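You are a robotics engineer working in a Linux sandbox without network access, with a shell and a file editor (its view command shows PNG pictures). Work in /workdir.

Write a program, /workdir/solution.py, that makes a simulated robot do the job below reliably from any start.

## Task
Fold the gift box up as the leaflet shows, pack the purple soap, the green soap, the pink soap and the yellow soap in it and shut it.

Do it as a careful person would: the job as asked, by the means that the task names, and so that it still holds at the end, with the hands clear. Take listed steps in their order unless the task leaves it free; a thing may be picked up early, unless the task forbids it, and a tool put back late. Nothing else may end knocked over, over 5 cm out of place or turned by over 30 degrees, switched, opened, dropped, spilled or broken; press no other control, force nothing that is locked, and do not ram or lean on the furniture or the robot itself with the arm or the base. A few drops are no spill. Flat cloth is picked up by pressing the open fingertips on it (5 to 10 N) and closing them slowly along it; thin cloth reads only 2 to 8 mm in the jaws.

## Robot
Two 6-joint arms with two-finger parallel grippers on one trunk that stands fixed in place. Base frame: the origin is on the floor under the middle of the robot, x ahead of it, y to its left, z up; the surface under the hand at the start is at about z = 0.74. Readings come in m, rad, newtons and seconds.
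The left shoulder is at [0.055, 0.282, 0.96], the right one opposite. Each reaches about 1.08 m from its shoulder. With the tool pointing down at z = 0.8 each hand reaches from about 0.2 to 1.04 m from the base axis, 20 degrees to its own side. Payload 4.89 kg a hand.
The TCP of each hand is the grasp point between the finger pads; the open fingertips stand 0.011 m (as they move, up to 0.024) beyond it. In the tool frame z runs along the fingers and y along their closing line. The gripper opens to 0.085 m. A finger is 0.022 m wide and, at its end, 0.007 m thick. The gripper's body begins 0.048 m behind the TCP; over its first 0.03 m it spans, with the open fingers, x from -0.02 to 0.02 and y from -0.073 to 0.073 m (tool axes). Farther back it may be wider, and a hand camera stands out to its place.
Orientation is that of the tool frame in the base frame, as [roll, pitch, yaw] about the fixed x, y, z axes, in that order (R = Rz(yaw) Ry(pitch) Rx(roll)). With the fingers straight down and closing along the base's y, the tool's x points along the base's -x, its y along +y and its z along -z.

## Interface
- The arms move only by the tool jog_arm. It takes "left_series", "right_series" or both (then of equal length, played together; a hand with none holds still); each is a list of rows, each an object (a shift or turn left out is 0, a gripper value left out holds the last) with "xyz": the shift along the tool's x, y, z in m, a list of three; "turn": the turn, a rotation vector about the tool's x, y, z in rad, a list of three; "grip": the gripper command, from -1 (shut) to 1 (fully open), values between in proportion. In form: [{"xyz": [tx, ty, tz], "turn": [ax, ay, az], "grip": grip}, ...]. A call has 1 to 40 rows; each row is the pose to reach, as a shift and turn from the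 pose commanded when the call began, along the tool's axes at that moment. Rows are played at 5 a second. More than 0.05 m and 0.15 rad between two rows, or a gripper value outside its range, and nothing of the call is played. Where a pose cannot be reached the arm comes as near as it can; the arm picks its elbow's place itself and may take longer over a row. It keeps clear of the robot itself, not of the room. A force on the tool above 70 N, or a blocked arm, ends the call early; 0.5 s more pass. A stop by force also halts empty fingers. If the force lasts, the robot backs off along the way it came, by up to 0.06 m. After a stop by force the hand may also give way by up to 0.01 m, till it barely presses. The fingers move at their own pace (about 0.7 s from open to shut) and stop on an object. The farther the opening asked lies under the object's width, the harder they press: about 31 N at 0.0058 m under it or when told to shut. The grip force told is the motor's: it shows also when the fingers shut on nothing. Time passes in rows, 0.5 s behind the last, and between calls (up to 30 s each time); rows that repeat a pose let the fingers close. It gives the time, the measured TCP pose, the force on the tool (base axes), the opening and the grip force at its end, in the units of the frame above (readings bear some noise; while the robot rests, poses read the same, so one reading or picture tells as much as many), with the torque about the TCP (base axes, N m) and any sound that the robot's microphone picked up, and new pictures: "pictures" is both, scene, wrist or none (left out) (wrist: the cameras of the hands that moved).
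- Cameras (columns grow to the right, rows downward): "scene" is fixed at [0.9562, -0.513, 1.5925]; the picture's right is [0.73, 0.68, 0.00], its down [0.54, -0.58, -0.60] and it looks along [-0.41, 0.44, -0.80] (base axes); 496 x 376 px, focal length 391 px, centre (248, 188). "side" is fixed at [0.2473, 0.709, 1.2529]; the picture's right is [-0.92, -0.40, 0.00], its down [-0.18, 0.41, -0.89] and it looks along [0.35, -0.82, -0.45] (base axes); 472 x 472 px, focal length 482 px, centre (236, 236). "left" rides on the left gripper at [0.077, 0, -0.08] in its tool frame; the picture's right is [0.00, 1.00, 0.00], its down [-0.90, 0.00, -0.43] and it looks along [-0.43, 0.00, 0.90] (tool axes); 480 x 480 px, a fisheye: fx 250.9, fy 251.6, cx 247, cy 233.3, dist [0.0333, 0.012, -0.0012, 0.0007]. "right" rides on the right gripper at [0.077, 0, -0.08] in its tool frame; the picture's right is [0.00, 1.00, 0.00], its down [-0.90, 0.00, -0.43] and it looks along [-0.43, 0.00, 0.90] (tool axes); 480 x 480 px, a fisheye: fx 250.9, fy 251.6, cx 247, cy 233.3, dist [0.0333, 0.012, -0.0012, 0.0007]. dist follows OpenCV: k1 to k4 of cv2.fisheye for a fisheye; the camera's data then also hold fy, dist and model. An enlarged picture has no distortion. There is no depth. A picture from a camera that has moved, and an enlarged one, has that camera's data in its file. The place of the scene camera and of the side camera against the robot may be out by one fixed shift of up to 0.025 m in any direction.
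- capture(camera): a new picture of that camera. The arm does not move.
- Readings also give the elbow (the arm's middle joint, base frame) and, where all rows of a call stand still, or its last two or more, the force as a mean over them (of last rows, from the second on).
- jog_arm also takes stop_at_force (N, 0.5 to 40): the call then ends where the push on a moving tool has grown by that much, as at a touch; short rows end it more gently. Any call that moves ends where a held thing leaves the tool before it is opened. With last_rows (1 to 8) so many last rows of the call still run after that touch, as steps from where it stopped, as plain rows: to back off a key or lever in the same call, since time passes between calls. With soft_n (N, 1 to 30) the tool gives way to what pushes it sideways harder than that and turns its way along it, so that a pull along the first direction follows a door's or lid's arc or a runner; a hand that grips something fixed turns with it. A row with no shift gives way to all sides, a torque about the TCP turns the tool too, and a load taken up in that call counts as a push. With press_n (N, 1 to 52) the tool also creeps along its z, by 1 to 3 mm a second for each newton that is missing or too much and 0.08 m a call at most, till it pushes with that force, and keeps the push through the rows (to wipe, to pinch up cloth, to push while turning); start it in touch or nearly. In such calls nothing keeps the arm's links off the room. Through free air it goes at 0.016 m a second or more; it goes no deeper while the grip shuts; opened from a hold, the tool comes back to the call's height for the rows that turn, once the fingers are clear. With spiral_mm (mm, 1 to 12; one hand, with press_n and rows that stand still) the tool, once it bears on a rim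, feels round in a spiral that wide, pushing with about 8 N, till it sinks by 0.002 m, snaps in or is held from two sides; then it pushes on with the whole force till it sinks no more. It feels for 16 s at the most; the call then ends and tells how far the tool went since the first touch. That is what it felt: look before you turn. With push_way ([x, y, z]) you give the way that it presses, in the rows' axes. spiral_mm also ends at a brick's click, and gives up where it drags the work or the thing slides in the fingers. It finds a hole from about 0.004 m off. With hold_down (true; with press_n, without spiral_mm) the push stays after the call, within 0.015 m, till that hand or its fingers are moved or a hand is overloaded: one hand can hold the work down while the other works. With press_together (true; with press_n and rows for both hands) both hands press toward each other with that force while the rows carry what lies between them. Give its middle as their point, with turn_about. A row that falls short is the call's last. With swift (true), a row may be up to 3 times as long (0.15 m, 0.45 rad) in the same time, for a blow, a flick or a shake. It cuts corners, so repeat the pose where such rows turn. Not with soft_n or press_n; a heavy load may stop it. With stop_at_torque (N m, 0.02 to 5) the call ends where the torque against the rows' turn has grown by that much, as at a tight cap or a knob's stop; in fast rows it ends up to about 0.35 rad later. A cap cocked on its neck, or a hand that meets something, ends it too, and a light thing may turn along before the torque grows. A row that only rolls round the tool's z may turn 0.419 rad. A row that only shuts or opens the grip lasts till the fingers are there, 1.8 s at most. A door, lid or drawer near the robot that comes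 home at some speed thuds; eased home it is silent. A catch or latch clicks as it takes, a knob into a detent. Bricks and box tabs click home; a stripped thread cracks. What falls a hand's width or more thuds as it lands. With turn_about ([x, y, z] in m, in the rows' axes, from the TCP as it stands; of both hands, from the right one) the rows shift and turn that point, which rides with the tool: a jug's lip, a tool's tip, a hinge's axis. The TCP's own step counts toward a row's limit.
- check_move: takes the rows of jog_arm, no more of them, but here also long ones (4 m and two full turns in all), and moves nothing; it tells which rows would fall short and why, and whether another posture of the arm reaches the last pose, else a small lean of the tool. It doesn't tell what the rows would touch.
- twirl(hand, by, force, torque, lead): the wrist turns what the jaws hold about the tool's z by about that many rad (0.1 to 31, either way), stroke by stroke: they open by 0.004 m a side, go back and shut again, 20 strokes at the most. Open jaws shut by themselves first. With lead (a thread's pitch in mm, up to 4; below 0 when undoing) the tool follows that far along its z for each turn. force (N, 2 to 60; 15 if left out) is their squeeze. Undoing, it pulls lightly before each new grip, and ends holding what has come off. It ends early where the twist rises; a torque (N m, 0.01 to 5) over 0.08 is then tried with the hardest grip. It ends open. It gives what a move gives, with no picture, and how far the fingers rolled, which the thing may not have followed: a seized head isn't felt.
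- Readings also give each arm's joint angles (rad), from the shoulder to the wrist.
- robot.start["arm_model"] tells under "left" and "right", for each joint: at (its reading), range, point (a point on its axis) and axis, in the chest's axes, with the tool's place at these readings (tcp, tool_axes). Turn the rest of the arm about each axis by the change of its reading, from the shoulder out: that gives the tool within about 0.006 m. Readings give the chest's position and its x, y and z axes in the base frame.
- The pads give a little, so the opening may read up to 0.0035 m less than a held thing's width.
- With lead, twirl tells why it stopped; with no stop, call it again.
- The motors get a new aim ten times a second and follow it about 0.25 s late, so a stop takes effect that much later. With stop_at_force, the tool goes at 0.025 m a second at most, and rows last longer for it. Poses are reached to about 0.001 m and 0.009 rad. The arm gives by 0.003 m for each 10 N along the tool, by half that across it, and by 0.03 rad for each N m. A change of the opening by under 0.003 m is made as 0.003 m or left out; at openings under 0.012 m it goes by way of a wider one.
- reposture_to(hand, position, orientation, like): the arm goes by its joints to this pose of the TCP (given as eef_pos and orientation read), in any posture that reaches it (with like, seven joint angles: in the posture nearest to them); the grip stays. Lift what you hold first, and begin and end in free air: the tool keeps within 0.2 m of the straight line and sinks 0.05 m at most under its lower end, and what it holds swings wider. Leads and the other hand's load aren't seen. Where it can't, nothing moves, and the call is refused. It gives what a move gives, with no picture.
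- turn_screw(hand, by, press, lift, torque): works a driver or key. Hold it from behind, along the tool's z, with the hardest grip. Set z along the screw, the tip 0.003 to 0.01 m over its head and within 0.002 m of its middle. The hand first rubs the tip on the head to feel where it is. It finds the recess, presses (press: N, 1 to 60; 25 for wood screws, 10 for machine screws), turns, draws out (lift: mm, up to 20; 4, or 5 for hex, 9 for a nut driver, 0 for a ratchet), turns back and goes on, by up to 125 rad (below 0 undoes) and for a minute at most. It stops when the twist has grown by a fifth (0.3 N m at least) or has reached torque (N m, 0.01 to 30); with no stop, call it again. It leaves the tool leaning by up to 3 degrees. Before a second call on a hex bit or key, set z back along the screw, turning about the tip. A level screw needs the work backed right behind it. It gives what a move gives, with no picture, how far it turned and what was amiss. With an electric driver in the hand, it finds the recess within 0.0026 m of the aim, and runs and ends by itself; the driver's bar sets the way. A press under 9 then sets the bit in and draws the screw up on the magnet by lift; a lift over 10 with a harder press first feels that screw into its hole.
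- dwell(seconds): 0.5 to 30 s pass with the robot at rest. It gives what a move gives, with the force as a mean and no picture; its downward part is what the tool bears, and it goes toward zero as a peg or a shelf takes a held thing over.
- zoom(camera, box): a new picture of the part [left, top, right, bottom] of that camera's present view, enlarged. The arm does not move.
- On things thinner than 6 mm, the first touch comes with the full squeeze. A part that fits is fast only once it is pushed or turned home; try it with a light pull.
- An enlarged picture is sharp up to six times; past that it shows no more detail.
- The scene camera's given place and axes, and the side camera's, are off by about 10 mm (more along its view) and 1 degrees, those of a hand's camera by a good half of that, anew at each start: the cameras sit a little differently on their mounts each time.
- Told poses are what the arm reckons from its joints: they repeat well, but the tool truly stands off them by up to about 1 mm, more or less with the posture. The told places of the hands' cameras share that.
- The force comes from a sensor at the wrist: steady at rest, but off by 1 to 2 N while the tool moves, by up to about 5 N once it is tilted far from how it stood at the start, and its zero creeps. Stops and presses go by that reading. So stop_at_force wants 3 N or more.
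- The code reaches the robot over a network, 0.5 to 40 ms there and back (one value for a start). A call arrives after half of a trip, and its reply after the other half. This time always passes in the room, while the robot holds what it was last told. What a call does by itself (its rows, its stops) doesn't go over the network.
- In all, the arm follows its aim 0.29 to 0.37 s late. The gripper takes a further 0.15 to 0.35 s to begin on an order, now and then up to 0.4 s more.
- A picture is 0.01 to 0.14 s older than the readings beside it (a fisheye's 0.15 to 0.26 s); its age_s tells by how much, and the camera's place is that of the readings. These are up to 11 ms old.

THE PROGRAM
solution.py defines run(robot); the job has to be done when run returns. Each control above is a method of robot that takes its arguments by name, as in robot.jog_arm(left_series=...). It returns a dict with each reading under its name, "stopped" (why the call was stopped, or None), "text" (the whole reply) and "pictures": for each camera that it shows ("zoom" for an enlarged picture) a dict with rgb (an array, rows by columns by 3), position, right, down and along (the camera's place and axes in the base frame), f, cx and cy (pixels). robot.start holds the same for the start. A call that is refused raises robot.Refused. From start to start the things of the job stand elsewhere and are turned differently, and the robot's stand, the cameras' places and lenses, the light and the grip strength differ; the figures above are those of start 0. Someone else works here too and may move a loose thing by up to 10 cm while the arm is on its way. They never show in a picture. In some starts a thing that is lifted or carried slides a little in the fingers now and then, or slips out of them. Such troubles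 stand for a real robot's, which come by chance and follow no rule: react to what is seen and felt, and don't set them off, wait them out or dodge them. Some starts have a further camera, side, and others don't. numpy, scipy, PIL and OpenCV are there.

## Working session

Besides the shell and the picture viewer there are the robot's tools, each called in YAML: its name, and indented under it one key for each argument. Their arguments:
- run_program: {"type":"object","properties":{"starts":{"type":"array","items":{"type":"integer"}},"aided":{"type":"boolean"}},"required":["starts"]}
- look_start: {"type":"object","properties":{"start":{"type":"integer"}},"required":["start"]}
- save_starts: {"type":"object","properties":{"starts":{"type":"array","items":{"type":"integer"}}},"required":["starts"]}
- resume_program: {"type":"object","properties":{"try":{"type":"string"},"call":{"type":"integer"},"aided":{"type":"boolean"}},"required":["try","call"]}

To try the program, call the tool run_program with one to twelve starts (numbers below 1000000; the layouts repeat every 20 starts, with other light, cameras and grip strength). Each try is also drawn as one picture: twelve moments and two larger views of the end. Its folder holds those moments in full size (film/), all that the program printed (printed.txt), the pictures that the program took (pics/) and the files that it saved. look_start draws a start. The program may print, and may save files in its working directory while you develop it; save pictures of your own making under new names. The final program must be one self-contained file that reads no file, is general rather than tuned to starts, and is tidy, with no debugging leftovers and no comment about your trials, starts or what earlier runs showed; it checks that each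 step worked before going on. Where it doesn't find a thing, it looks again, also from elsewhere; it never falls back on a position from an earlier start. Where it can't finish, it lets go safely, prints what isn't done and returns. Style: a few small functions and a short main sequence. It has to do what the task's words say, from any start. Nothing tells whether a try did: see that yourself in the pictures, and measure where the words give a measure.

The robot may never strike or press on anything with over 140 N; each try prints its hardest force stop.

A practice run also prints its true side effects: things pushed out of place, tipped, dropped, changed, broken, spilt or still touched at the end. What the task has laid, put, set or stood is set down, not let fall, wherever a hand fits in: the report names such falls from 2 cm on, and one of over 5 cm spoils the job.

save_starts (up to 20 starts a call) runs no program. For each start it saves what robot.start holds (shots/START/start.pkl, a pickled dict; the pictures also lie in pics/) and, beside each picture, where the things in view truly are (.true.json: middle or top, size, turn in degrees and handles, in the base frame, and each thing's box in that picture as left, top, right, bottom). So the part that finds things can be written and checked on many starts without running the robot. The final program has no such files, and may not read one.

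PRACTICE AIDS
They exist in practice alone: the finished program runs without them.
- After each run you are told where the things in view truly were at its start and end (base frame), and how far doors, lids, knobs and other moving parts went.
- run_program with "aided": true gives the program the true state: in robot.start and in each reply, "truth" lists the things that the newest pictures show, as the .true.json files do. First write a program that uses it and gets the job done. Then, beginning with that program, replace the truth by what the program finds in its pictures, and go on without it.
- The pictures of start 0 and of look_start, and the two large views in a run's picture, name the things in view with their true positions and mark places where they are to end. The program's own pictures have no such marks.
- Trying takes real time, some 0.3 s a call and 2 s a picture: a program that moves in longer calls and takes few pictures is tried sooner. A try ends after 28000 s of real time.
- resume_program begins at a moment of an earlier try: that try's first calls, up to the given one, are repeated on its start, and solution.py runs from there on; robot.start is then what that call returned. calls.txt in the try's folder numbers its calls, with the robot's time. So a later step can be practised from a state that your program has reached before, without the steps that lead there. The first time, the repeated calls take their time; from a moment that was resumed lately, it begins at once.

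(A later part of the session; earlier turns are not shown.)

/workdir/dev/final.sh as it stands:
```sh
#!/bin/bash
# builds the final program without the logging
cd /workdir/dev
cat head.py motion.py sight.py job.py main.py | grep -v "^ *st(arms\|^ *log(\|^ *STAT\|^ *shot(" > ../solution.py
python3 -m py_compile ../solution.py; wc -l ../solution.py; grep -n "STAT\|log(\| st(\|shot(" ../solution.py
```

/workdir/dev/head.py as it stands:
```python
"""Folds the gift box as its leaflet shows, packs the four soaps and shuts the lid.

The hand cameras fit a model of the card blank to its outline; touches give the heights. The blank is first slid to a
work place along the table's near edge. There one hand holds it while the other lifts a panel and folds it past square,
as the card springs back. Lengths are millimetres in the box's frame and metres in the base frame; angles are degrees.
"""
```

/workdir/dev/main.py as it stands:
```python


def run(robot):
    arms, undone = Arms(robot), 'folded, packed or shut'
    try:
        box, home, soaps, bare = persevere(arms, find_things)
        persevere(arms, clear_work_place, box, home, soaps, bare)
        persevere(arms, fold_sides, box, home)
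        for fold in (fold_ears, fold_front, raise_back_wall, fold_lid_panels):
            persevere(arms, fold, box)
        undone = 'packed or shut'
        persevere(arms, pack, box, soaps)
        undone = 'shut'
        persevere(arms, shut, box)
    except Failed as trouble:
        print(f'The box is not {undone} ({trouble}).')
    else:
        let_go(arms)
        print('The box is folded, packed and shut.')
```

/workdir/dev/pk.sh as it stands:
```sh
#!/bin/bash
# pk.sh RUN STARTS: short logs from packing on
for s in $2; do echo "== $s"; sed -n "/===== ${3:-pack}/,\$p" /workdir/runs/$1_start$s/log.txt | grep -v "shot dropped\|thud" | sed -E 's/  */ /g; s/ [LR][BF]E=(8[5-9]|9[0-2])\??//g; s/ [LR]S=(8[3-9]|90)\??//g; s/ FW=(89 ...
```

```bash
cd /workdir && ls runs | tail -4 && for s in 317 312; do echo "== $s"; grep '!!\|BAD\|NONE\|TROUBLE\|CAUGHT' runs/055_start$s/log.txt | cut -c1-160; done; dev/pk.sh 055 "317 312"
```

```text
053_start4035
053_start4036
055_start312
055_start317
== 317
#216 404       !! heard: click, click
#322 616 v33 purple NONE r1.5
#322 616 v34 green NONE r1.5
#322 616 v35 pink NONE r1.5
#322 616 v36 yellow NONE r1.5
#338 638 v39 purple NONE r14.0
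#346 649 v41 purple NONE r14.0
#346 649 v42 green NONE r14.0
#346 649 v43 pink NONE r14.0
#346 649 v44 yellow NONE r14.0
#371 688 v50 green NONE r1.0
#371 688 v51 pink NONE r1.0
#371 688 v52 yellow NONE r1.0
#394 725 v58 pink NONE r1.2
#394 725 v59 yellow NONE r1.2
#417 762 v66 yellow NONE r0.7
#440 802 v73 yellow NONE r4.3
== 312
#211 401       !! stopped in row 4 (left hand): the held thing left the tool; the commanded pose is now the measured one
#213 404       !! stopped in row 3 (left hand): the held thing left the tool; the commanded pose is now the measured one
#228 428       !! heard: click, click
#354 678 v35 purple NONE r1.1
#354 678 v36 green NONE r1.1
#354 678 v37 pink NONE r1.1
#354 678 v38 yellow NONE r1.1
#377 717 v43 green NONE r1.0
#377 717 v44 pink NONE r1.0
#377 717 v45 yellow NONE r1.0
#399 752 v51 pink NONE r1.1
#399 752 v52 yellow NONE r1.1
#425 795 v60 yellow NONE r0.6
== 317
316 ===== pack
322 v32 ok err [2 -1] 0 back=33 | BW=30 lid=4
322 v33 purple NONE r1.5
322 v34 green NONE r1.5
322 v35 pink NONE r1.5
322 v36 yellow NONE r1.5
322 holds BW=30 lid=4
327 v37 purple top20 r0 err [-3 -0] -1 z10 tilt 0
330 v38 purple top20 r0 err [-3 -0 ] -1 z10 tilt 0
332 down 42 True l [-196 -294 5] gap 55.2
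338 v39 purple NONE r14.0
346 v40 ok err [2 -1] 0 back=33 | BW=30 lid=4
346 v41 purple NONE r14.0
346 v42 green NONE r14.0
346 v43 pink NONE r14.0
346 v44 yellow NONE r14.0
346 holds BW=30 lid=4
351 v45 purple top20 r0 err [-3 -0] -1 z10 tilt 0
354 v46 purple top20 r0 err [-2 0] -1 z10 tilt 0
356 down 42 True l [-278 -347 5] gap 54.7
362 v47 ok err [1 -0] 0 back=35 | BW=30 lid=4?
364 set l [-31 -31 7] gap 42.0
371 v48 ok err [2 -1] 0 back=32 | BW=30 lid=4
371 v49 purple top20 r1 err [-1 1] 0 z12 tilt 0
371 v50 green NONE r1.0
371 v51 pink NONE r1.0
371 v52 yellow NONE r1.0
371 holds ('purple', -31.0, -29.0, 20.0) BW=30 lid=4
376 v53 green top20 r0 err [-3 0] 1 z10 tilt 0
378 down 42 True l [-91 -304 5] gap 55.2
385 v54 ok err [2 -0] 0 back=32 | BW=30 lid=4?
387 set l [31 -31 6] gap 42.0
394 v55 ok err [2 -1 ] 0 back=32 | BW=30 lid=4
394 v56 purple top20 r1 err [-1 1 ] 1 z12 tilt 0
394 v57 green top20 r1 err [-1 -0] -0 z12 tilt 0
394 v58 pink NONE r1.2
394 v59 yellow NONE r1.2
394 holds ('purple', -30.0, -29.0, 20.0) ('green', 32.0, -30.0, 20.0) BW=30 lid=4
400 v60 pink top20 r1 err [-3 0 ] 0 z10 tilt 0
402 down 42 True r [124 413 5] gap 54.7
408 v61 ok err [2 0] 0 back=31 | BW=30 lid=4
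410 set r [30 36 7] gap 42.0
417 v62 ok err [1 -1 ] 0 back=29 | BW=30 lid=4
417 v63 purple top20 r0 err [-1 0] -0 z12 tilt 0
417 v64 green top20 r1 err [-0 0] 0 z12 tilt 0
417 v65 pink top20 r0 err [-1 -0] 1 z12 tilt 0
417 v66 yellow NONE r0.7
417 holds ('purple', -30.0, -29.0, 20.0) ('green', 33.0, -30.0, 20.0) ('pink', 33.0, 34.0, 20.0) BW=30 lid=4
422 v67 yellow top20 r0 err [-1 -0] -1 z10 tilt 0
424 down 42 True r [-118 439 4] gap 55.2
431 v68 ok err [1 0] 0 back=32 | BW=30 lid=4
433 set r [-31 36 6] gap 42.0
440 v69 ok err [1 -0] 0 back=30 | BW=30 lid=4
440 v70 purple top20 r0 err [-0 0] 0 z12 tilt 0
440 v71 green top20 r1 err [-0 -0] 0 z12 tilt 0
440 v72 pink top20 r0 err [-0 -0] 0 z12 tilt 0
440 v73 yellow NONE r4.3
440 holds ('purple', -30.0, -29.0, 20.0) ('green', 33.0, -30.0, 20.0) ('pink', 33.0, 35.0, 20.0) ('yellow', -3
440 ===== shut
445 v74 ok err [2 -0] 0 back=28 lid=7 | BW=30? lid=4?
448 upright r [0 88 153] gap 0.0
456 top l [0 -54 57 ] gap 0.0
464 v75 ok err [1 1] 0 lid=95 | BW=88 lid=92 flap=88
468 DONE
== 312
348 ===== pack
354 v34 ok err [-0 1] 0 back=33 | BW=30 lid=3
354 v35 purple NONE r1.1
354 v36 green NONE r1.1
354 v37 pink NONE r1.1
354 v38 yellow NONE r1.1
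354 holds BW=30 lid=3
359 v39 purple top20 r0 err [-2 -1] 0 z10 tilt 0
361 down 42 True l [-108 -345 5] gap 55.7
368 v40 ok err [-0 1] -0 back=32 | BW=30 lid=3?
370 set l [-30 -31 7] gap 42.0
377 v41 ok err [-0 1] 0 back=33 | BW=30 lid=3
377 v42 purple top20 r1 err [0 -0] -1 z12 tilt 0
377 v43 green NONE r1.0
377 v44 pink NONE r1.0
377 v45 yellow NONE r1.0
377 holds ('purple', -31.0, -29.0, 20.0) BW=30 lid=3
382 v46 green top20 r0 err [-1 -0] 0 z10 tilt 0
384 down 42 True l [87 -305 4] gap 54.7
390 v47 ok err [0 2 ] -0 back=35 | BW=30 lid=3?
392 set l [30 -31 7] gap 42.0
399 v48 ok err [0 1] 0 back=33 | BW=30 lid=3
399 v49 purple top20 r1 err [0 -1] -1 z12 tilt 0
399 v50 green top20 r1 err [-0 -2 ] 0 z12 tilt 0
399 v51 pink NONE r1.1
399 v52 yellow NONE r1.1
399 holds ('purple', -31.0, -28.0, 20.0) ('green', 31.0, -28.0, 20.0) BW=30 lid=3
405 v53 pink top20 r0 err [-3 -0] 1 z10 tilt 0
408 v54 pink top20 r0 err [-3 -0] 1 z10 tilt 0
410 down 42 True r [-78 547 5] gap 55.7
416 v55 ok err [-0 1] -0 back=33 | BW=30 lid=3
418 set r [-31 37 7] gap 42.0
425 v56 ok err [0 0] -0 back=30 | BW=30 lid=3
425 v57 purple top20 r0 err [0 -1] -2 z12 tilt 0
425 v58 green top20 r0 err [-0 -1] 0 z12 tilt 0
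425 v59 pink top20 r0 err [-0 -1] -1 z12 tilt 0
425 v60 yellow NONE r0.6
425 holds ('purple', -31.0, -27.0, 20.0) ('green', 31.0, -29.0, 20.0) ('pink', -32.0, 38.0, 20.0) BW=30 lid=3
430 v61 yellow top20 r0 err [-1 0] -1 z10 tilt 0
433 v62 yellow top20 r0 err [-1 -1] -1 z10 tilt 0
435 down 42 True r [-94 476 5 ] gap 54.7
441 v63 ok err [0 1] -0 back=32 | BW=30 lid=3
443 set r [30 37 6] gap 42.0
450 v64 ok err [0 0] -0 back=30 | BW=30 lid=3
450 v65 purple top20 r0 err [-0 -1] -2 z12 tilt 0
450 v66 green top20 r0 err [-0 -1] -0 z12 tilt 0
450 v67 pink top20 r0 err [-0 -1] -1 z12 tilt 0
450 v68 yellow top20 r0 err [0 0] 1 z12 tilt 0
450 holds ('purple', -31.0, -28.0, 20.0) ('green', 31.0, -28.0, 20.0) ('pink', -32.0, 38.0, 20.0) ('yellow', 3
450 ===== shut
455 v69 ok err [0 1] -0 back=28 lid=10 | BW=30? lid=3?
458 upright r [0 88 153] gap 0.0
466 top l [0 -54 56] gap 0.0
474 v70 ok err [-1 2] -0 lid=95 | BW=88 lid=92 flap=88
478 DONE
```

```bash
cd /workdir && python3 - <<'E'
import difflib
def load(r): 
    L = [l.split() for l in open('/workdir/runs/%s/calls.txt' % r)]
    return [l[3] for l in L], [float(l[1]) for l in L]
a, ta = load('053_start312'); b, tb = load('055_start312')
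print(len(a), len(b))
da = [round(y - x, 1) for x, y in zip([0] + ta, ta)]; db = [round(y - x, 1) for x, y in zip([0] + tb, tb)]
for tag, i1, i2, j1, j2 in difflib.SequenceMatcher(None, a, b, autojunk=False).get_opcodes():
    if tag != 'equal': print(tag, i1, i2, 't=%.0f' % ta[min(i1, len(ta) - 1)], ''.join(x[0] for x in a[i1:i2]), '|', j1, j2, ''.join(x[0] for x in b[j1:j2]))
    else:
        for i, j in zip(range(i1, i2), range(j1, j2)):
            if a[i] == 'jog_arm' and abs(da[i] - db[j]) > 1.3: print('   dur', i + 1, 't=%.0f' % ta[i], da[i], 'vs', j + 1, db[j])
E
grep -n "=====" runs/055_start312/log.txt
```

```text
449 478
insert 23 23 t=31  | 23 24 j
insert 80 80 t=135  | 81 90 jjjdcjjjj
   dur 81 t=135 3.1 vs 91 1.1
insert 224 224 t=418  | 234 236 jj
   dur 227 t=423 4.3 vs 239 1.8
insert 244 244 t=459  | 256 261 jjjjj
insert 245 245 t=462  | 262 263 c
insert 246 246 t=463  | 264 275 jjjjjjdcjjd
   dur 247 t=463 0.9 vs 276 3.2
delete 331 334 t=631 dcj | 360 360 
   dur 405 t=756 3.0 vs 431 1.4
insert 405 405 t=759  | 431 434 dcj
2:#23 26 ===== clear_work_place
6:#40 54 ===== fold_sides
22:#112 199 ===== fold_ears
36:#173 318 ===== fold_front
54:#238 442 ===== raise_back_wall
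67:#290 546 ===== fold_lid_panels
82:#348 671 ===== pack
131:#450 836 ===== shut
```

```bash
cd /workdir && python3 - <<'E'
def segs(r):
    L = [l.split() for l in open('/workdir/runs/%s/calls.txt' % r)]
    out, cur, t0 = [], [], 0
    for l in L:
        t = float(l[1])
        if l[3] == 'capture':
            if cur: out.append(cur)
            cur = []
        elif l[3] == 'jog_arm': cur.append((int(l[0]), round(t - t0, 1)))
        t0 = t
    return out + [cur]
A = segs('053_start312'); others = sum([segs(r) for r in ('055_start312', '053_start313', '053_start316', '053_start319', '053_start315')], [])
for s in A:
    d = [x[1] for x in s]
    c = [(max(abs(a - b[1]) for a, b in zip(d, o)), o) for o in others if len(o) == len(s)]
    e, o = min(c, key=lambda x: x[0]) if c else (9, [])
    if e > 0.75: print(s[0][0], d, '\n   ', [x[1] for x in o])
E
```

```text
69 [3.6, 1.7, 1.9, 3.7, 1.0, 1.1, 1.7] 
    [2.8, 1.6, 1.8, 3.6, 1.0, 1.0, 1.6]
196 [4.0, 4.9, 1.7, 1.5, 1.4, 1.5, 2.0, 1.2, 2.3, 1.2, 1.9, 1.3, 1.9, 2.2, 1.5, 1.4, 1.3, 0.9, 1.2, 1.1, 2.3, 1.4, 1.5, 0.9, 1.5, 1.7, 1.4, 1.7, 2.2] 
    [4.0, 4.8, 1.7, 1.5, 1.4, 1.4, 1.3, 2.2, 1.2, 1.8, 2.3, 1.8, 2.2, 1.5, 1.4, 2.0, 0.9, 1.2, 1.1, 2.2, 1.5, 1.4, 1.2, 0.8, 1.1, 2.4, 1.2, 1.3, 3.0]
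234 [4.9, 1.6, 1.8, 3.7, 1.1, 1.0, 3.1] 
    [4.0, 1.7, 1.9, 3.6, 2.0, 1.1, 3.0]
365 [1.4, 3.3, 1.4, 1.1, 0.9, 1.4, 2.2] 
    [1.4, 3.2, 1.2, 1.1, 0.8, 1.4, 1.4]
374 [2.5, 3.1, 4.9, 1.5] 
    [1.6, 3.0, 4.3, 1.6]
383 [2.0, 2.7, 2.2, 2.5, 6.9, 1.2] 
    [2.0, 2.8, 2.1, 1.7, 6.6, 1.3]
```

```bash
cd /workdir && cat > solution.py <<'E'
def run(robot):
    print(robot.start.get('stopped'), robot.start['text'][:900])
E
```

```text
(no output)
```

resume_program:
  try: "053_start312"
  call: 195

```text
start 312: the program ran to its end; ended at 366 s after 0 calls; force stops 0; side effects: gift box is still touched; picture: runs/056_start312/film.png
truly, at the start (base frame, m): gift box middle [0.615, 0.032, 0.741], turned 166.0 degrees; soap middle [0.751, 0.37, 0.75], turned -112.0 degrees; gift box inside top [0.615, 0.031, 0.742], turned 166.0 degrees; soap middle [0.531, 0.218, 0.751], turned 79.0 degrees; soap middle [0.722, -0.523, 0.75], turned -36.0 degrees; soap middle [0.71, -0.399, 0.75], turned -105.0 degrees; gift box left lid wing middle [0.664, -0.198, 0.741], turned to 0.0 degrees (shut 90.0, open 0.0); gift box lid flap middle [0.542, -0.265, 0.741], turned to 0.0 degrees (shut 90.0, open 0.0); gift box right front ear middle [0.532, 0.162, 0.741], turned to -0.0 degrees (shut 90.0, open 0.0); gift box lid middle [0.565, -0.17, 0.741], turned to -0.0 degrees (shut 90.0, open 0.0); gift box front wall middle [0.64, 0.135, 0.741], turned to -0.0 degrees (shut 90.0, open 0.0); gift box right side middle [0.506, 0.059, 0.741], turned to -0.0 degrees (shut 90.0, open 0.0); gift box wall top middle [0.647, 0.162, 0.741], turned to 0.0 degrees (shut 90.0, open 0.0); gift box inner wall middle [0.654, 0.189, 0.741], turned to 0.0 degrees (shut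 90.0, open 0.0); gift box left back ear middle [0.698, -0.097, 0.741], turned to 0.0 degrees (shut 90.0, open 0.0); gift box back wall middle [0.59, -0.071, 0.741], turned to -0.0 degrees (shut 90.0, open 0.0)
truly, at the end (base frame, m): gift box middle [0.639, 0.032, 0.741], turned 179.0 degrees; soap middle [0.751, 0.37, 0.75], turned -112.0 degrees; gift box inside top [0.639, 0.031, 0.742], turned 179.0 degrees; soap middle [0.558, 0.327, 0.75], turned 1.0 degrees; soap middle [0.722, -0.523, 0.75], turned -36.0 degrees; soap middle [0.71, -0.399, 0.75], turned -105.0 degrees; gift box back wall middle [0.638, -0.074, 0.741], turned to 0.0 degrees (shut 90.0, open 0.0); gift box right back ear middle [0.578, -0.046, 0.769], turned to 87.7 degrees (shut 90.0, open 0.0); gift box left back ear middle [0.699, -0.047, 0.77], turned to 87.7 degrees (shut 90.0, open 0.0); gift box right side middle [0.551, 0.033, 0.767], turned to 85.9 degrees (shut 90.0, open 0.0); gift box left side middle [0.728, 0.031, 0.767], turned to 83.9 degrees (shut 90.0, open 0.0); gift box inner wall middle [0.64, 0.16, 0.797], turned to 54.1 degrees (shut 90.0, open 0.0); gift box wall top middle [0.64, 0.158, 0.77], turned to 3.0 degrees (shut 90.0, open 0.0); gift box left front ear middle [0.699, 0.109, 0.77], turned to 89.8 degrees (shut 90.0, open 0.0); gift box right front ear middle [0.581, 0.111, 0.769], turned to 88.6 degrees (shut 90.0, open 0.0); gift box front wall middle [0.64, 0.134, 0.755], turned to 32.3 degrees (shut 90.0, open 0.0)
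truly, parts that move: gift box left lid wing turns from 90 (shut) to 0 (open) degrees: 0 at the start, 0 to 0.1 on the way, 0.1 at the end; gift box lid flap turns from 90 (shut) to 0 (open) degrees: 0 at the start, 0 to 0 on the way, 0 at the end; gift box right front ear turns from 90 (shut) to 0 (open) degrees: -0 at the start, -10.9 to 151.9 on the way, 88.6 at the end; gift box lid turns from 90 (shut) to 0 (open) degrees: -0 at the start, -0 to -0 on the way, -0 at the end; gift box front wall turns from 90 (shut) to 0 (open) degrees: -0 at the start, -0 to 72 on the way, 32.3 at the end; gift box right side turns from 90 (shut) to 0 (open) degrees: -0 at the start, -0 to 143 on the way, 85.9 at the end; gift box wall top turns from 90 (shut) to 0 (open) degrees: 0 at the start, 0 to 14.2 on the way, 3 at the end; gift box inner wall turns from 90 (shut) to 0 (open) degrees: 0 at the start, 0 to 101.1 on the way, 54.1 at the end
None taken
```

resume_program:
  try: "053_start312"
  call: 216

```text
start 312: the program ran to its end; ended at 405 s after 0 calls; force stops 0; side effects: gift box front is still touched; gift box roll is still touched; gift box inner is still touched; picture: runs/057_start312/film.png
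truly, at the start (base frame, m): gift box middle [0.615, 0.032, 0.741], turned 166.0 degrees; soap middle [0.751, 0.37, 0.75], turned -112.0 degrees; gift box inside top [0.615, 0.031, 0.742], turned 166.0 degrees; soap middle [0.531, 0.218, 0.751], turned 79.0 degrees; soap middle [0.722, -0.523, 0.75], turned -36.0 degrees; soap middle [0.71, -0.399, 0.75], turned -105.0 degrees; gift box left lid wing middle [0.664, -0.198, 0.741], turned to 0.0 degrees (shut 90.0, open 0.0); gift box lid flap middle [0.542, -0.265, 0.741], turned to 0.0 degrees (shut 90.0, open 0.0); gift box right front ear middle [0.532, 0.162, 0.741], turned to -0.0 degrees (shut 90.0, open 0.0); gift box lid middle [0.565, -0.17, 0.741], turned to -0.0 degrees (shut 90.0, open 0.0); gift box front wall middle [0.64, 0.135, 0.741], turned to -0.0 degrees (shut 90.0, open 0.0); gift box right side middle [0.506, 0.059, 0.741], turned to -0.0 degrees (shut 90.0, open 0.0); gift box wall top middle [0.647, 0.162, 0.741], turned to 0.0 degrees (shut 90.0, open 0.0); gift box inner wall middle [0.654, 0.189, 0.741], turned to 0.0 degrees (shut 90.0, open 0.0); gift box left back ear middle [0.698, -0.097, 0.741], turned to 0.0 degrees (shut 90.0, open 0.0); gift box back wall middle [0.59, -0.071, 0.741], turned to -0.0 degrees (shut 90.0, open 0.0)
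truly, at the end (base frame, m): gift box middle [0.64, 0.031, 0.741], turned 179.0 degrees; soap middle [0.751, 0.37, 0.75], turned -112.0 degrees; gift box inside top [0.64, 0.03, 0.742], turned 179.0 degrees; soap middle [0.558, 0.327, 0.75], turned 1.0 degrees; soap middle [0.722, -0.523, 0.75], turned -36.0 degrees; soap middle [0.71, -0.399, 0.75], turned -105.0 degrees; gift box right front ear middle [0.583, 0.109, 0.767], turned to 89.6 degrees (shut 90.0, open 0.0); gift box wall top middle [0.64, 0.109, 0.794], turned to 74.9 degrees (shut 90.0, open 0.0); gift box inner wall middle [0.64, 0.106, 0.769], turned to 105.4 degrees (shut 90.0, open 0.0); gift box left front ear middle [0.698, 0.108, 0.767], turned to 89.6 degrees (shut 90.0, open 0.0); gift box front wall middle [0.64, 0.111, 0.767], turned to 89.7 degrees (shut 90.0, open 0.0); gift box right side middle [0.553, 0.032, 0.767], turned to 88.7 degrees (shut 90.0, open 0.0); gift box left side middle [0.726, 0.03, 0.767], turned to 88.7 degrees (shut 90.0, open 0.0); gift box right back ear middle [0.58, -0.047, 0.768], turned to 87.4 degrees (shut 90.0, open 0.0); gift box left back ear middle [0.698, -0.048, 0.768], turned to 87.4 degrees (shut 90.0, open 0.0); gift box back wall middle [0.639, -0.075, 0.741], turned to -0.3 degrees (shut 90.0, open 0.0)
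truly, parts that move: gift box left lid wing turns from 90 (shut) to 0 (open) degrees: 0 at the start, 0 to 0 on the way, 0 at the end; gift box lid flap turns from 90 (shut) to 0 (open) degrees: 0 at the start, 0 to 0 on the way, 0 at the end; gift box right front ear turns from 90 (shut) to 0 (open) degrees: -0 at the start, -0 to 90 on the way, 89.6 at the end; gift box lid turns from 90 (shut) to 0 (open) degrees: -0 at the start, -0 to -0 on the way, -0 at the end; gift box front wall turns from 90 (shut) to 0 (open) degrees: -0 at the start, -0 to 90.5 on the way, 89.7 at the end; gift box right side turns from 90 (shut) to 0 (open) degrees: -0 at the start, -0 to 88.8 on the way, 88.7 at the end; gift box wall top turns from 90 (shut) to 0 (open) degrees: 0 at the start, 0 to 79.7 on the way, 74.9 at the end; gift box inner wall turns from 90 (shut) to 0 (open) degrees: 0 at the start, 0 to 127.4 on the way, 105.4 at the end
None t: 405.2
left_eef_pos: [0.5928, 0.1093, 0.7862]
left_orientation: [-3.138, 0.416, 3.131]
left_contact_force: [0.2, 3.6, 2.7]
left_mean force: [1.52, 2.89, 0.94]
left_wrist_torque: [-0.18, 0.4, -0.04]
left_finger_gap: 0.0065
left_grasp_force: 37.1
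left_joint angles: [0.363, 0.592, 0.0, 2.051, 3.035, 1.707, 0.325]
left_elbow: [0.2788, 0.3289, 1.313]
right_eef_pos: [0.6925, 0.1072, 0.8181]
right_orientation: [3.054, 0.0, -1.585]
right_contact_force: [-5.4, -2.4, 29.2]
right_mean force: [-5.28, -2.31, 24.57]
right_still pressing with: 30
right_wrist_torque: [-0.12, 0.06, 0.03]
right_finger_gap: 0.0
right_grasp_force: 27.8
right_joint angles: [0.518, 1.0, 0.0, 0.892, 1.815, 1.527, -1.04]
right_elbow: [0.3671, -0.2372, 1.19]
right joints allow a turn about the tool's z of: [4.014, -1.92]
chest position: [-0.0007, -0.0003, 0.9599]
chest axes: [[1.0, 0.0, 0.0007], [0.0, 1.0, 0.0001], [-0.0007, -
```

resume_program:
  try: "053_start312"
  call: 219

```text
start 312: the program ran to its end; ended at 409 s after 0 calls; force stops 1, the hardest at 70 N; side effects: gift box roll is still touched; picture: runs/058_start312/film.png
truly, at the start (base frame, m): gift box middle [0.615, 0.032, 0.741], turned 166.0 degrees; soap middle [0.751, 0.37, 0.75], turned -112.0 degrees; gift box inside top [0.615, 0.031, 0.742], turned 166.0 degrees; soap middle [0.531, 0.218, 0.751], turned 79.0 degrees; soap middle [0.722, -0.523, 0.75], turned -36.0 degrees; soap middle [0.71, -0.399, 0.75], turned -105.0 degrees; gift box left lid wing middle [0.664, -0.198, 0.741], turned to 0.0 degrees (shut 90.0, open 0.0); gift box lid flap middle [0.542, -0.265, 0.741], turned to 0.0 degrees (shut 90.0, open 0.0); gift box right front ear middle [0.532, 0.162, 0.741], turned to -0.0 degrees (shut 90.0, open 0.0); gift box lid middle [0.565, -0.17, 0.741], turned to -0.0 degrees (shut 90.0, open 0.0); gift box front wall middle [0.64, 0.135, 0.741], turned to -0.0 degrees (shut 90.0, open 0.0); gift box right side middle [0.506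, 0.059, 0.741], turned to -0.0 degrees (shut 90.0, open 0.0); gift box wall top middle [0.647, 0.162, 0.741], turned to 0.0 degrees (shut 90.0, open 0.0); gift box inner wall middle [0.654, 0.189, 0.741], turned to 0.0 degrees (shut 90.0, open 0.0); gift box left back ear middle [0.698, -0.097, 0.741], turned to 0.0 degrees (shut 90.0, open 0.0); gift box back wall middle [0.59, -0.071, 0.741], turned to -0.0 degrees (shut 90.0, open 0.0)
truly, at the end (base frame, m): gift box middle [0.641, 0.031, 0.741], turned 180.0 degrees; soap middle [0.751, 0.37, 0.75], turned -112.0 degrees; gift box inside top [0.641, 0.03, 0.742], turned 180.0 degrees; soap middle [0.558, 0.327, 0.75], turned 1.0 degrees; soap middle [0.722, -0.523, 0.75], turned -36.0 degrees; soap middle [0.71, -0.399, 0.75], turned -105.0 degrees; gift box right front ear middle [0.585, 0.109, 0.767], turned to 89.6 degrees (shut 90.0, open 0.0); gift box wall top middle [0.642, 0.109, 0.793], turned to 87.3 degrees (shut 90.0, open 0.0); gift box inner wall middle [0.642, 0.106, 0.768], turned to 91.9 degrees (shut 90.0, open 0.0); gift box front wall middle [0.642, 0.111, 0.767], turned to 89.5 degrees (shut 90.0, open 0.0); gift box left front ear middle [0.699, 0.108, 0.767], turned to 89.6 degrees (shut 90.0, open 0.0); gift box right side middle [0.555, 0.032, 0.767], turned to 89.2 degrees (shut 90.0, open 0.0); gift box left side middle [0.728, 0.031, 0.767], turned to 89.2 degrees (shut 90.0, open 0.0); gift box right back ear middle [0.582, -0.047, 0.767], turned to 87.4 degrees (shut 90.0, open 0.0); gift box left back ear middle [0.699, -0.048, 0.767], turned to 87.4 degrees (shut 90.0, open 0.0); gift box back wall middle [0.641, -0.074, 0.741], turned to -0.2 degrees (shut 90.0, open 0.0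)
truly, parts that move: gift box left lid wing turns from 90 (shut) to 0 (open) degrees: 0 at the start, 0 to 0 on the way, 0 at the end; gift box lid flap turns from 90 (shut) to 0 (open) degrees: 0 at the start, 0 to 0 on the way, 0 at the end; gift box right front ear turns from 90 (shut) to 0 (open) degrees: -0 at the start, -0 to 89.6 on the way, 89.6 at the end; gift box lid turns from 90 (shut) to 0 (open) degrees: -0 at the start, -0 to -0 on the way, -0 at the end; gift box front wall turns from 90 (shut) to 0 (open) degrees: -0 at the start, -0 to 89.8 on the way, 89.5 at the end; gift box right side turns from 90 (shut) to 0 (open) degrees: -0 at the start, -0 to 89.2 on the way, 89.2 at the end; gift box wall top turns from 90 (shut) to 0 (open) degrees: 0 at the start, 0 to 88.1 on the way, 87.3 at the end; gift box inner wall turns from 90 (shut) to 0 (open) degrees: 0 at the start, 0 to 105.4 on the way, 91.9 at the end
stopped in row 3 (right hand): the force on the tool passed its limit at 70 N (the readings are from after the stop); the commanded pose is now the measured one t: 409.0
left_eef_pos: [0.5961, 0.1097, 0.7872]
left_orientation: [3.138, 0.405, 3.129]
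left_contact_force: [-1.1, 1.8, 0.2]
left_mean force: [-1.7, 1.96, -0.57]
left_wrist_torque: [-0.28, -0.17, -0.11]
left_finger_gap: 0.0132
left_grasp_force: 0.2
left_joint angles: [0.361, 0.59, 0.0, 2.037, 3.009, 1.709, 0.323]
left_elbow: [0.2778, 0.3299, 1.313]
right_eef_pos: [0.6938, 0.1072, 0.8177]
right_orientation: [3.066, 0.005, -1.587]
right_contact_force: [-1.3, -1.2, 3.2]
right_mean force: [-4.26, -5.71, 53.81]
right_wrist_torque: [0.04, -0.03, 0.0]
right_finger_gap: 0.0
right_grasp_force: 27.8
right_joint angles: [0.518, 0.993, 0.0, 0.906, 1.838, 1.529, -1.038]
right_elbow: [0.3661, -0.2382, 1.192]
left joints allow a turn about the tool's z of: [3.316, -2.618]
chest position: [-0.0, 0.0, 0.9601]
chest axes: [[1.0, 0.0, 0.0002], [0.0, 1.0, 0.0], [-0.0002, 0.0, 1.0]]
stops so far: 1, the hard
```

```bash
cd /workdir && dev/final.sh; cp solution.py dev/solution_059.py; diff dev/solution_053.py solution.py; awk 'length > 125' solution.py | wc -l; grep -n "open(\|pickle\|truth\|import" solution.py
```

```text
1171 ../solution.py
215:# Hues against the table's, as log(red / green) and log(blue / green). Shade deepens a hue and bright light pales it.
234:        hue = np.log((rgb[..., ::2] + 8) / (rgb[..., 1:2] + 8))
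218a219,220
> # In very bright light pink is as pale as the leaflet or the floor, but unlike them it is a small, enclosed patch.
> BLEACHED_PINK = 0.25, 0.21
245a248,249
>         bleached = (np.linalg.norm(hue - table - BLEACHED_PINK, axis=2) < 0.06) & (rgb[..., 0] > 210)
>         names[bleached & enclosed(np.isin(names, ('white', 'glare', 'pink')) | ~lit)] = 'pink'
251a256
>         self.masks['pink'] *= 1 - cv2.dilate(self.masks['purple'], np.ones((9, 9)))  # blurred purple looks pink
282a288,293
> 
> 
> def enclosed(mask):
>     """The patches of a mask that do not reach the picture's rim."""
>     patches = cv2.connectedComponents(np.pad(np.uint8(mask), 1, constant_values=1))[1]
>     return mask & (patches != patches[0, 0])[1:-1, 1:-1]
0
7:from contextlib import suppress
8:from itertools import cycle
10:import numpy as np
11:import cv2
12:from scipy.optimize import least_squares
13:from scipy.spatial.transform import Rotation as Rot
```

run_program:
  starts: [508,509,510,511,512,513,514,515,516,517,518,519]

```text
start 508: the program ran to its end; ended at 872 s after 460 calls; force stops 0; side effects: none; picture: runs/059_start508/film.png
truly, at the start (base frame, m): gift box middle [0.706, 0.11, 0.741], turned 153.0 degrees; soap middle [0.798, 0.413, 0.75], turned -76.0 degrees; gift box inside top [0.705, 0.109, 0.742], turned 153.0 degrees; soap middle [0.613, 0.416, 0.75], turned 33.0 degrees; soap middle [0.735, -0.404, 0.75], turned 74.0 degrees; soap middle [0.673, -0.303, 0.75], turned 163.0 degrees; gift box lid flap middle [0.566, -0.162, 0.741], turned to 0.0 degrees (shut 90.0, open 0.0); gift box right front ear middle [0.655, 0.255, 0.741], turned to -0.0 degrees (shut 90.0, open 0.0); gift box lid middle [0.611, -0.075, 0.741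], turned to 0.0 degrees (shut 90.0, open 0.0); gift box right lid wing middle [0.518, -0.031, 0.741], turned to 0.0 degrees (shut 90.0, open 0.0); gift box inner wall middle [0.78, 0.254, 0.741], turned to -0.0 degrees (shut 90.0, open 0.0); gift box wall top middle [0.767, 0.229, 0.741], turned to -0.0 degrees (shut 90.0, open 0.0); gift box left lid wing middle [0.701, -0.125, 0.741], turned to 0.0 degrees (shut 90.0, open 0.0); gift box front wall middle [0.754, 0.204, 0.741], turned to -0.0 degrees (shut 90.0, open 0.0); gift box back wall middle [0.657, 0.016, 0.741], turned to -0.0 degrees (shut 90.0, open 0.0); gift box right side middle [0.606, 0.161, 0.741], turned to -0.0 degrees (shut 90.0, open 0.0)
truly, at the end (base frame, m): gift box middle [0.707, 0.03, 0.741], turned -180.0 degrees; soap middle [0.737, 0.061, 0.752], turned -90.0 degrees; gift box inside top [0.707, 0.029, 0.742], turned -180.0 degrees; soap middle [0.675, 0.063, 0.752], turned -90.0 degrees; soap middle [0.739, -0.007, 0.752], turned 90.0 degrees; soap middle [0.677, -0.005, 0.752], turned -89.0 degrees; gift box back wall middle [0.708, -0.05, 0.767], turned to 87.7 degrees (shut 90.0, open 0.0); gift box lid middle [0.707, 0.025, 0.793], turned to 92.1 degrees (shut 90.0, open 0.0); gift box right back ear middle [0.649, -0.048, 0.767], turned to 89.5 degrees (shut 90.0, open 0.0); gift box left back ear middle [0.766, -0.047, 0.767], turned to 89.5 degrees (shut 90.0, open 0.0); gift box right lid wing middle [0.626, 0.028, 0.773], turned to 93.2 degrees (shut 90.0, open 0.0); gift box left lid wing middle [0.789, 0.029, 0.773], turned to 93.3 degrees (shut 90.0, open 0.0); gift box right side middle [0.621, 0.03, 0.767], turned to 89.2 degrees (shut 90.0, open 0.0); gift box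 left side middle [0.794, 0.031, 0.767], turned to 89.2 degrees (shut 90.0, open 0.0); gift box wall top middle [0.707, 0.108, 0.793], turned to 87.7 degrees (shut 90.0, open 0.0); gift box front wall middle [0.707, 0.11, 0.767], turned to 89.5 degrees (shut 90.0, open 0.0)
truly, parts that move: gift box lid flap turns from 90 (shut) to 0 (open) degrees: 0 at the start, -0.7 to 103.6 on the way, 87.7 at the end; gift box right front ear turns from 90 (shut) to 0 (open) degrees: -0 at the start, -9.2 to 151.6 on the way, 89.6 at the end; gift box lid turns from 90 (shut) to 0 (open) degrees: 0 at the start, 0 to 92.1 on the way, 92.1 at the end; gift box right lid wing turns from 90 (shut) to 0 (open) degrees: 0 at the start, 0 to 157.2 on the way, 93.2 at the end; gift box inner wall turns from 90 (shut) to 0 (open) degrees: -0 at the start, -0 to 140.3 on the way, 91.5 at the end; gift box wall top turns from 90 (shut) to 0 (open) degrees: -0 at the start, -0.4 to 89.2 on the way, 87.7 at the end; gift box left lid wing turns from 90 (shut) to 0 (open) degrees: 0 at the start, 0 to 157.3 on the way, 93.3 at the end; gift box front wall turns from 90 (shut) to 0 (open) degrees: -0 at the start, -0 to 90.6 on the way, 89.5 at the end
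The box is folded, packed and shut.

start 509: the program ran to its end; ended at 881 s after 463 calls; force stops 0; side effects: none; picture: runs/059_start509/film.png
truly, at the start (base frame, m): gift box middle [0.747, 0.013, 0.741], turned 153.0 degrees; soap middle [0.866, 0.205, 0.75], turned -126.0 degrees; gift box inside top [0.746, 0.012, 0.742], turned 153.0 degrees; soap middle [0.61, 0.43, 0.75], turned -10.0 degrees; soap middle [0.744, -0.386, 0.75], turned -111.0 degrees; soap middle [0.764, -0.494, 0.75], turned -46.0 degrees; gift box lid flap middle [0.608, -0.259, 0.741], turned to 0.0 degrees (shut 90.0, open 0.0); gift box lid middle [0.652, -0.172, 0.741], turned to 0.0 degrees (shut 90.0, open 0.0); gift box left lid wing middle [0.742, -0.222, 0.741], turned to 0.0 degrees (shut 90.0, open 0.0); gift box right side middle [0.647, 0.064, 0.741], turned to -0.0 degrees (shut 90.0, open 0.0); gift box right front ear middle [0.696, 0.159, 0.741], turned to -0.0 degrees (shut 90.0, open 0.0); gift box right lid wing middle [0.559, -0.128, 0.741], turned to 0.0 degrees (shut 90.0, open 0.0); gift box right back ear middle [0.6, -0.03, 0.741], turned to 0.0 degrees (shut 90.0, open 0.0); gift box back wall middle [0.699, -0.081, 0.741], turned to -0.0 degrees (shut 90.0, open 0.0); gift box left back ear middle [0.799, -0.131, 0.741], turned to 0.0 degrees (shut 90.0, open 0.0); gift box front wall middle [0.795, 0.107, 0.741], turned to -0.0 degrees (shut 90.0, open 0.0)
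truly, at the end (base frame, m): gift box middle [0.647, 0.032, 0.741], turned 180.0 degrees; soap middle [0.679, 0.064, 0.752], turned 90.0 degrees; gift box inside top [0.647, 0.031, 0.742], turned 180.0 degrees; soap middle [0.616, 0.064, 0.752], turned -91.0 degrees; soap middle [0.677, -0.002, 0.752], turned -90.0 degrees; soap middle [0.615, -0.003, 0.752], turned 90.0 degrees; gift box back wall middle [0.646, -0.048, 0.767], turned to 87.7 degrees (shut 90.0, open 0.0); gift box lid middle [0.647, 0.027, 0.793], turned to 92.1 degrees (shut 90.0, open 0.0); gift box right back ear middle [0.588, -0.045, 0.767], turned to 89.5 degrees (shut 90.0, open 0.0); gift box left back ear middle [0.705, -0.046, 0.767], turned to 89.5 degrees (shut 90.0, open 0.0); gift box right lid wing middle [0.565, 0.031, 0.773], turned to 92.7 degrees (shut 90.0, open 0.0); gift box left lid wing middle [0.728, 0.03, 0.773], turned to 93.1 degrees (shut 90.0, open 0.0); gift box right side middle [0.56, 0.033, 0.767], turned to 89.2 degrees (shut 90.0, open 0.0); gift box left side middle [0.733, 0.032, 0.767], turned to 89.2 degrees (shut 90.0, open 0.0); gift box wall top middle [0.647, 0.11, 0.793], turned to 87.2 degrees (shut 90.0, open 0.0); gift box front wall middle [0.647, 0.112, 0.767], turned to 89.5 degrees (shut 90.0, open 0.0)
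truly, parts that move: gift box lid flap turns from 90 (shut) to 0 (open) degrees: 0 at the start, 0 to 105.2 on the way, 87.8 at the end; gift box lid turns from 90 (shut) to 0 (open) degrees: 0 at the start, 0 to 92.1 on the way, 92.1 at the end; gift box left lid wing turns from 90 (shut) to 0 (open) degrees: 0 at the start, 0 to 156.9 on the way, 93.1 at the end; gift box right side turns from 90 (shut) to 0 (open) degrees: -0 at the start, -0 to 141.1 on the way, 89.2 at the end; gift box right front ear turns from 90 (shut) to 0 (open) degrees: -0 at the start, -7 to 150 on the way, 89.6 at the end; gift box right lid wing turns from 90 (shut) to 0 (open) degrees: 0 at the start, 0 to 156.2 on the way, 92.7 at the end; gift box right back ear turns from 90 (shut) to 0 (open) degrees: 0 at the start, -6.9 to 152.4 on the way, 89.5 at the end; gift box back wall turns from 90 (shut) to 0 (open) degrees: -0 at the start, -1.2 to 90.5 on the way, 87.7 at the end
The box is folded, packed and shut.

start 510: the program ran to its end; ended at 869 s after 476 calls; force stops 0; side effects: none; picture: runs/059_start510/film.png
truly, at the start (base frame, m): gift box middle [0.719, 0.068, 0.741], turned -170.0 degrees; soap middle [0.915, 0.146, 0.75], turned -158.0 degrees; gift box inside top [0.72, 0.067, 0.742], turned -170.0 degrees; soap middle [0.824, 0.313, 0.75], turned 131.0 degrees; soap middle [0.792, -0.398, 0.75], turned 108.0 degrees; soap middle [0.623, -0.32, 0.75], turned 107.0 degrees; gift box inner wall middle [0.691, 0.227, 0.741], turned to -0.0 degrees (shut 90.0, open 0.0); gift box lid flap middle [0.772, -0.233, 0.741], turned to 0.0 degrees (shut 90.0, open 0.0); gift box wall top middle [0.696, 0.2, 0.741], turned to -0.0 degrees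 (shut 90.0, open 0.0); gift box front wall middle [0.701, 0.172, 0.741], turned to -0.0 degrees (shut 90.0, open 0.0); gift box right front ear middle [0.591, 0.153, 0.741], turned to -0.0 degrees (shut 90.0, open 0.0); gift box right lid wing middle [0.655, -0.158, 0.741], turned to 0.0 degrees (shut 90.0, open 0.0); gift box lid middle [0.755, -0.137, 0.741], turned to 0.0 degrees (shut 90.0, open 0.0); gift box left front ear middle [0.811, 0.192, 0.741], turned to -0.0 degrees (shut 90.0, open 0.0); gift box left lid wing middle [0.857, -0.122, 0.741], turned to 0.0 degrees (shut 90.0, open 0.0); gift box right side middle [0.609, 0.048, 0.741], turned to -0.0 degrees (shut 90.0, open 0.0)
truly, at the end (base frame, m): gift box middle [0.695, 0.027, 0.741], turned -177.0 degrees; soap middle [0.723, 0.057, 0.752], turned 93.0 degrees; gift box inside top [0.695, 0.026, 0.742], turned -177.0 degrees; soap middle [0.66, 0.057, 0.752], turned 92.0 degrees; soap middle [0.727, -0.007, 0.752], turned -87.0 degrees; soap middle [0.665, -0.009, 0.752], turned -86.0 degrees; gift box back wall middle [0.699, -0.053, 0.767], turned to 87.7 degrees (shut 90.0, open 0.0); gift box lid middle [0.695, 0.022, 0.794], turned to 91.8 degrees (shut 90.0, open 0.0); gift box right back ear middle [0.64, -0.053, 0.767], turned to 89.5 degrees (shut 90.0, open 0.0); gift box left back ear middle [0.757, -0.047, 0.767], turned to 89.5 degrees (shut 90.0, open 0.0); gift box right lid wing middle [0.613, 0.021, 0.773], turned to 91.7 degrees (shut 90.0, open 0.0); gift box left lid wing middle [0.776, 0.029, 0.773], turned to 92.4 degrees (shut 90.0, open 0.0); gift box right side middle [0.608, 0.023, 0.767], turned to 89.2 degrees (shut 90.0, open 0.0); gift box left side middle [0.781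, 0.031, 0.767], turned to 89.2 degrees (shut 90.0, open 0.0); gift box wall top middle [0.691, 0.105, 0.793], turned to 87.0 degrees (shut 90.0, open 0.0); gift box front wall middle [0.691, 0.107, 0.767], turned to 89.5 degrees (shut 90.0, open 0.0)
truly, parts that move: gift box inner wall turns from 90 (shut) to 0 (open) degrees: -0 at the start, -0 to 140.4 on the way, 92.2 at the end; gift box lid flap turns from 90 (shut) to 0 (open) degrees: 0 at the start, 0 to 104.1 on the way, 88 at the end; gift box wall top turns from 90 (shut) to 0 (open) degrees: -0 at the start, -0.6 to 88.6 on the way, 87 at the end; gift box front wall turns from 90 (shut) to 0 (open) degrees: -0 at the start, -0 to 90.6 on the way, 89.5 at the end; gift box right front ear turns from 90 (shut) to 0 (open) degrees: -0 at the start, -6.5 to 154 on the way, 89.6 at the end; gift box right lid wing turns from 90 (shut) to 0 (open) degrees: 0 at the start, 0 to 155.1 on the way, 91.7 at the end; gift box lid turns from 90 (shut) to 0 (open) degrees: 0 at the start, 0 to 91.8 on the way, 91.8 at the end; gift box left front ear turns from 90 (shut) to 0 (open) degrees: -0 at the start, -6.7 to 149.7 on the way, 89.6 at the end
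The box is folded, packed and shut.

start 511: the program ran to its end; ended at 967 s after 529 calls; force stops 0; side effects: none; picture: runs/059_start511/film.png
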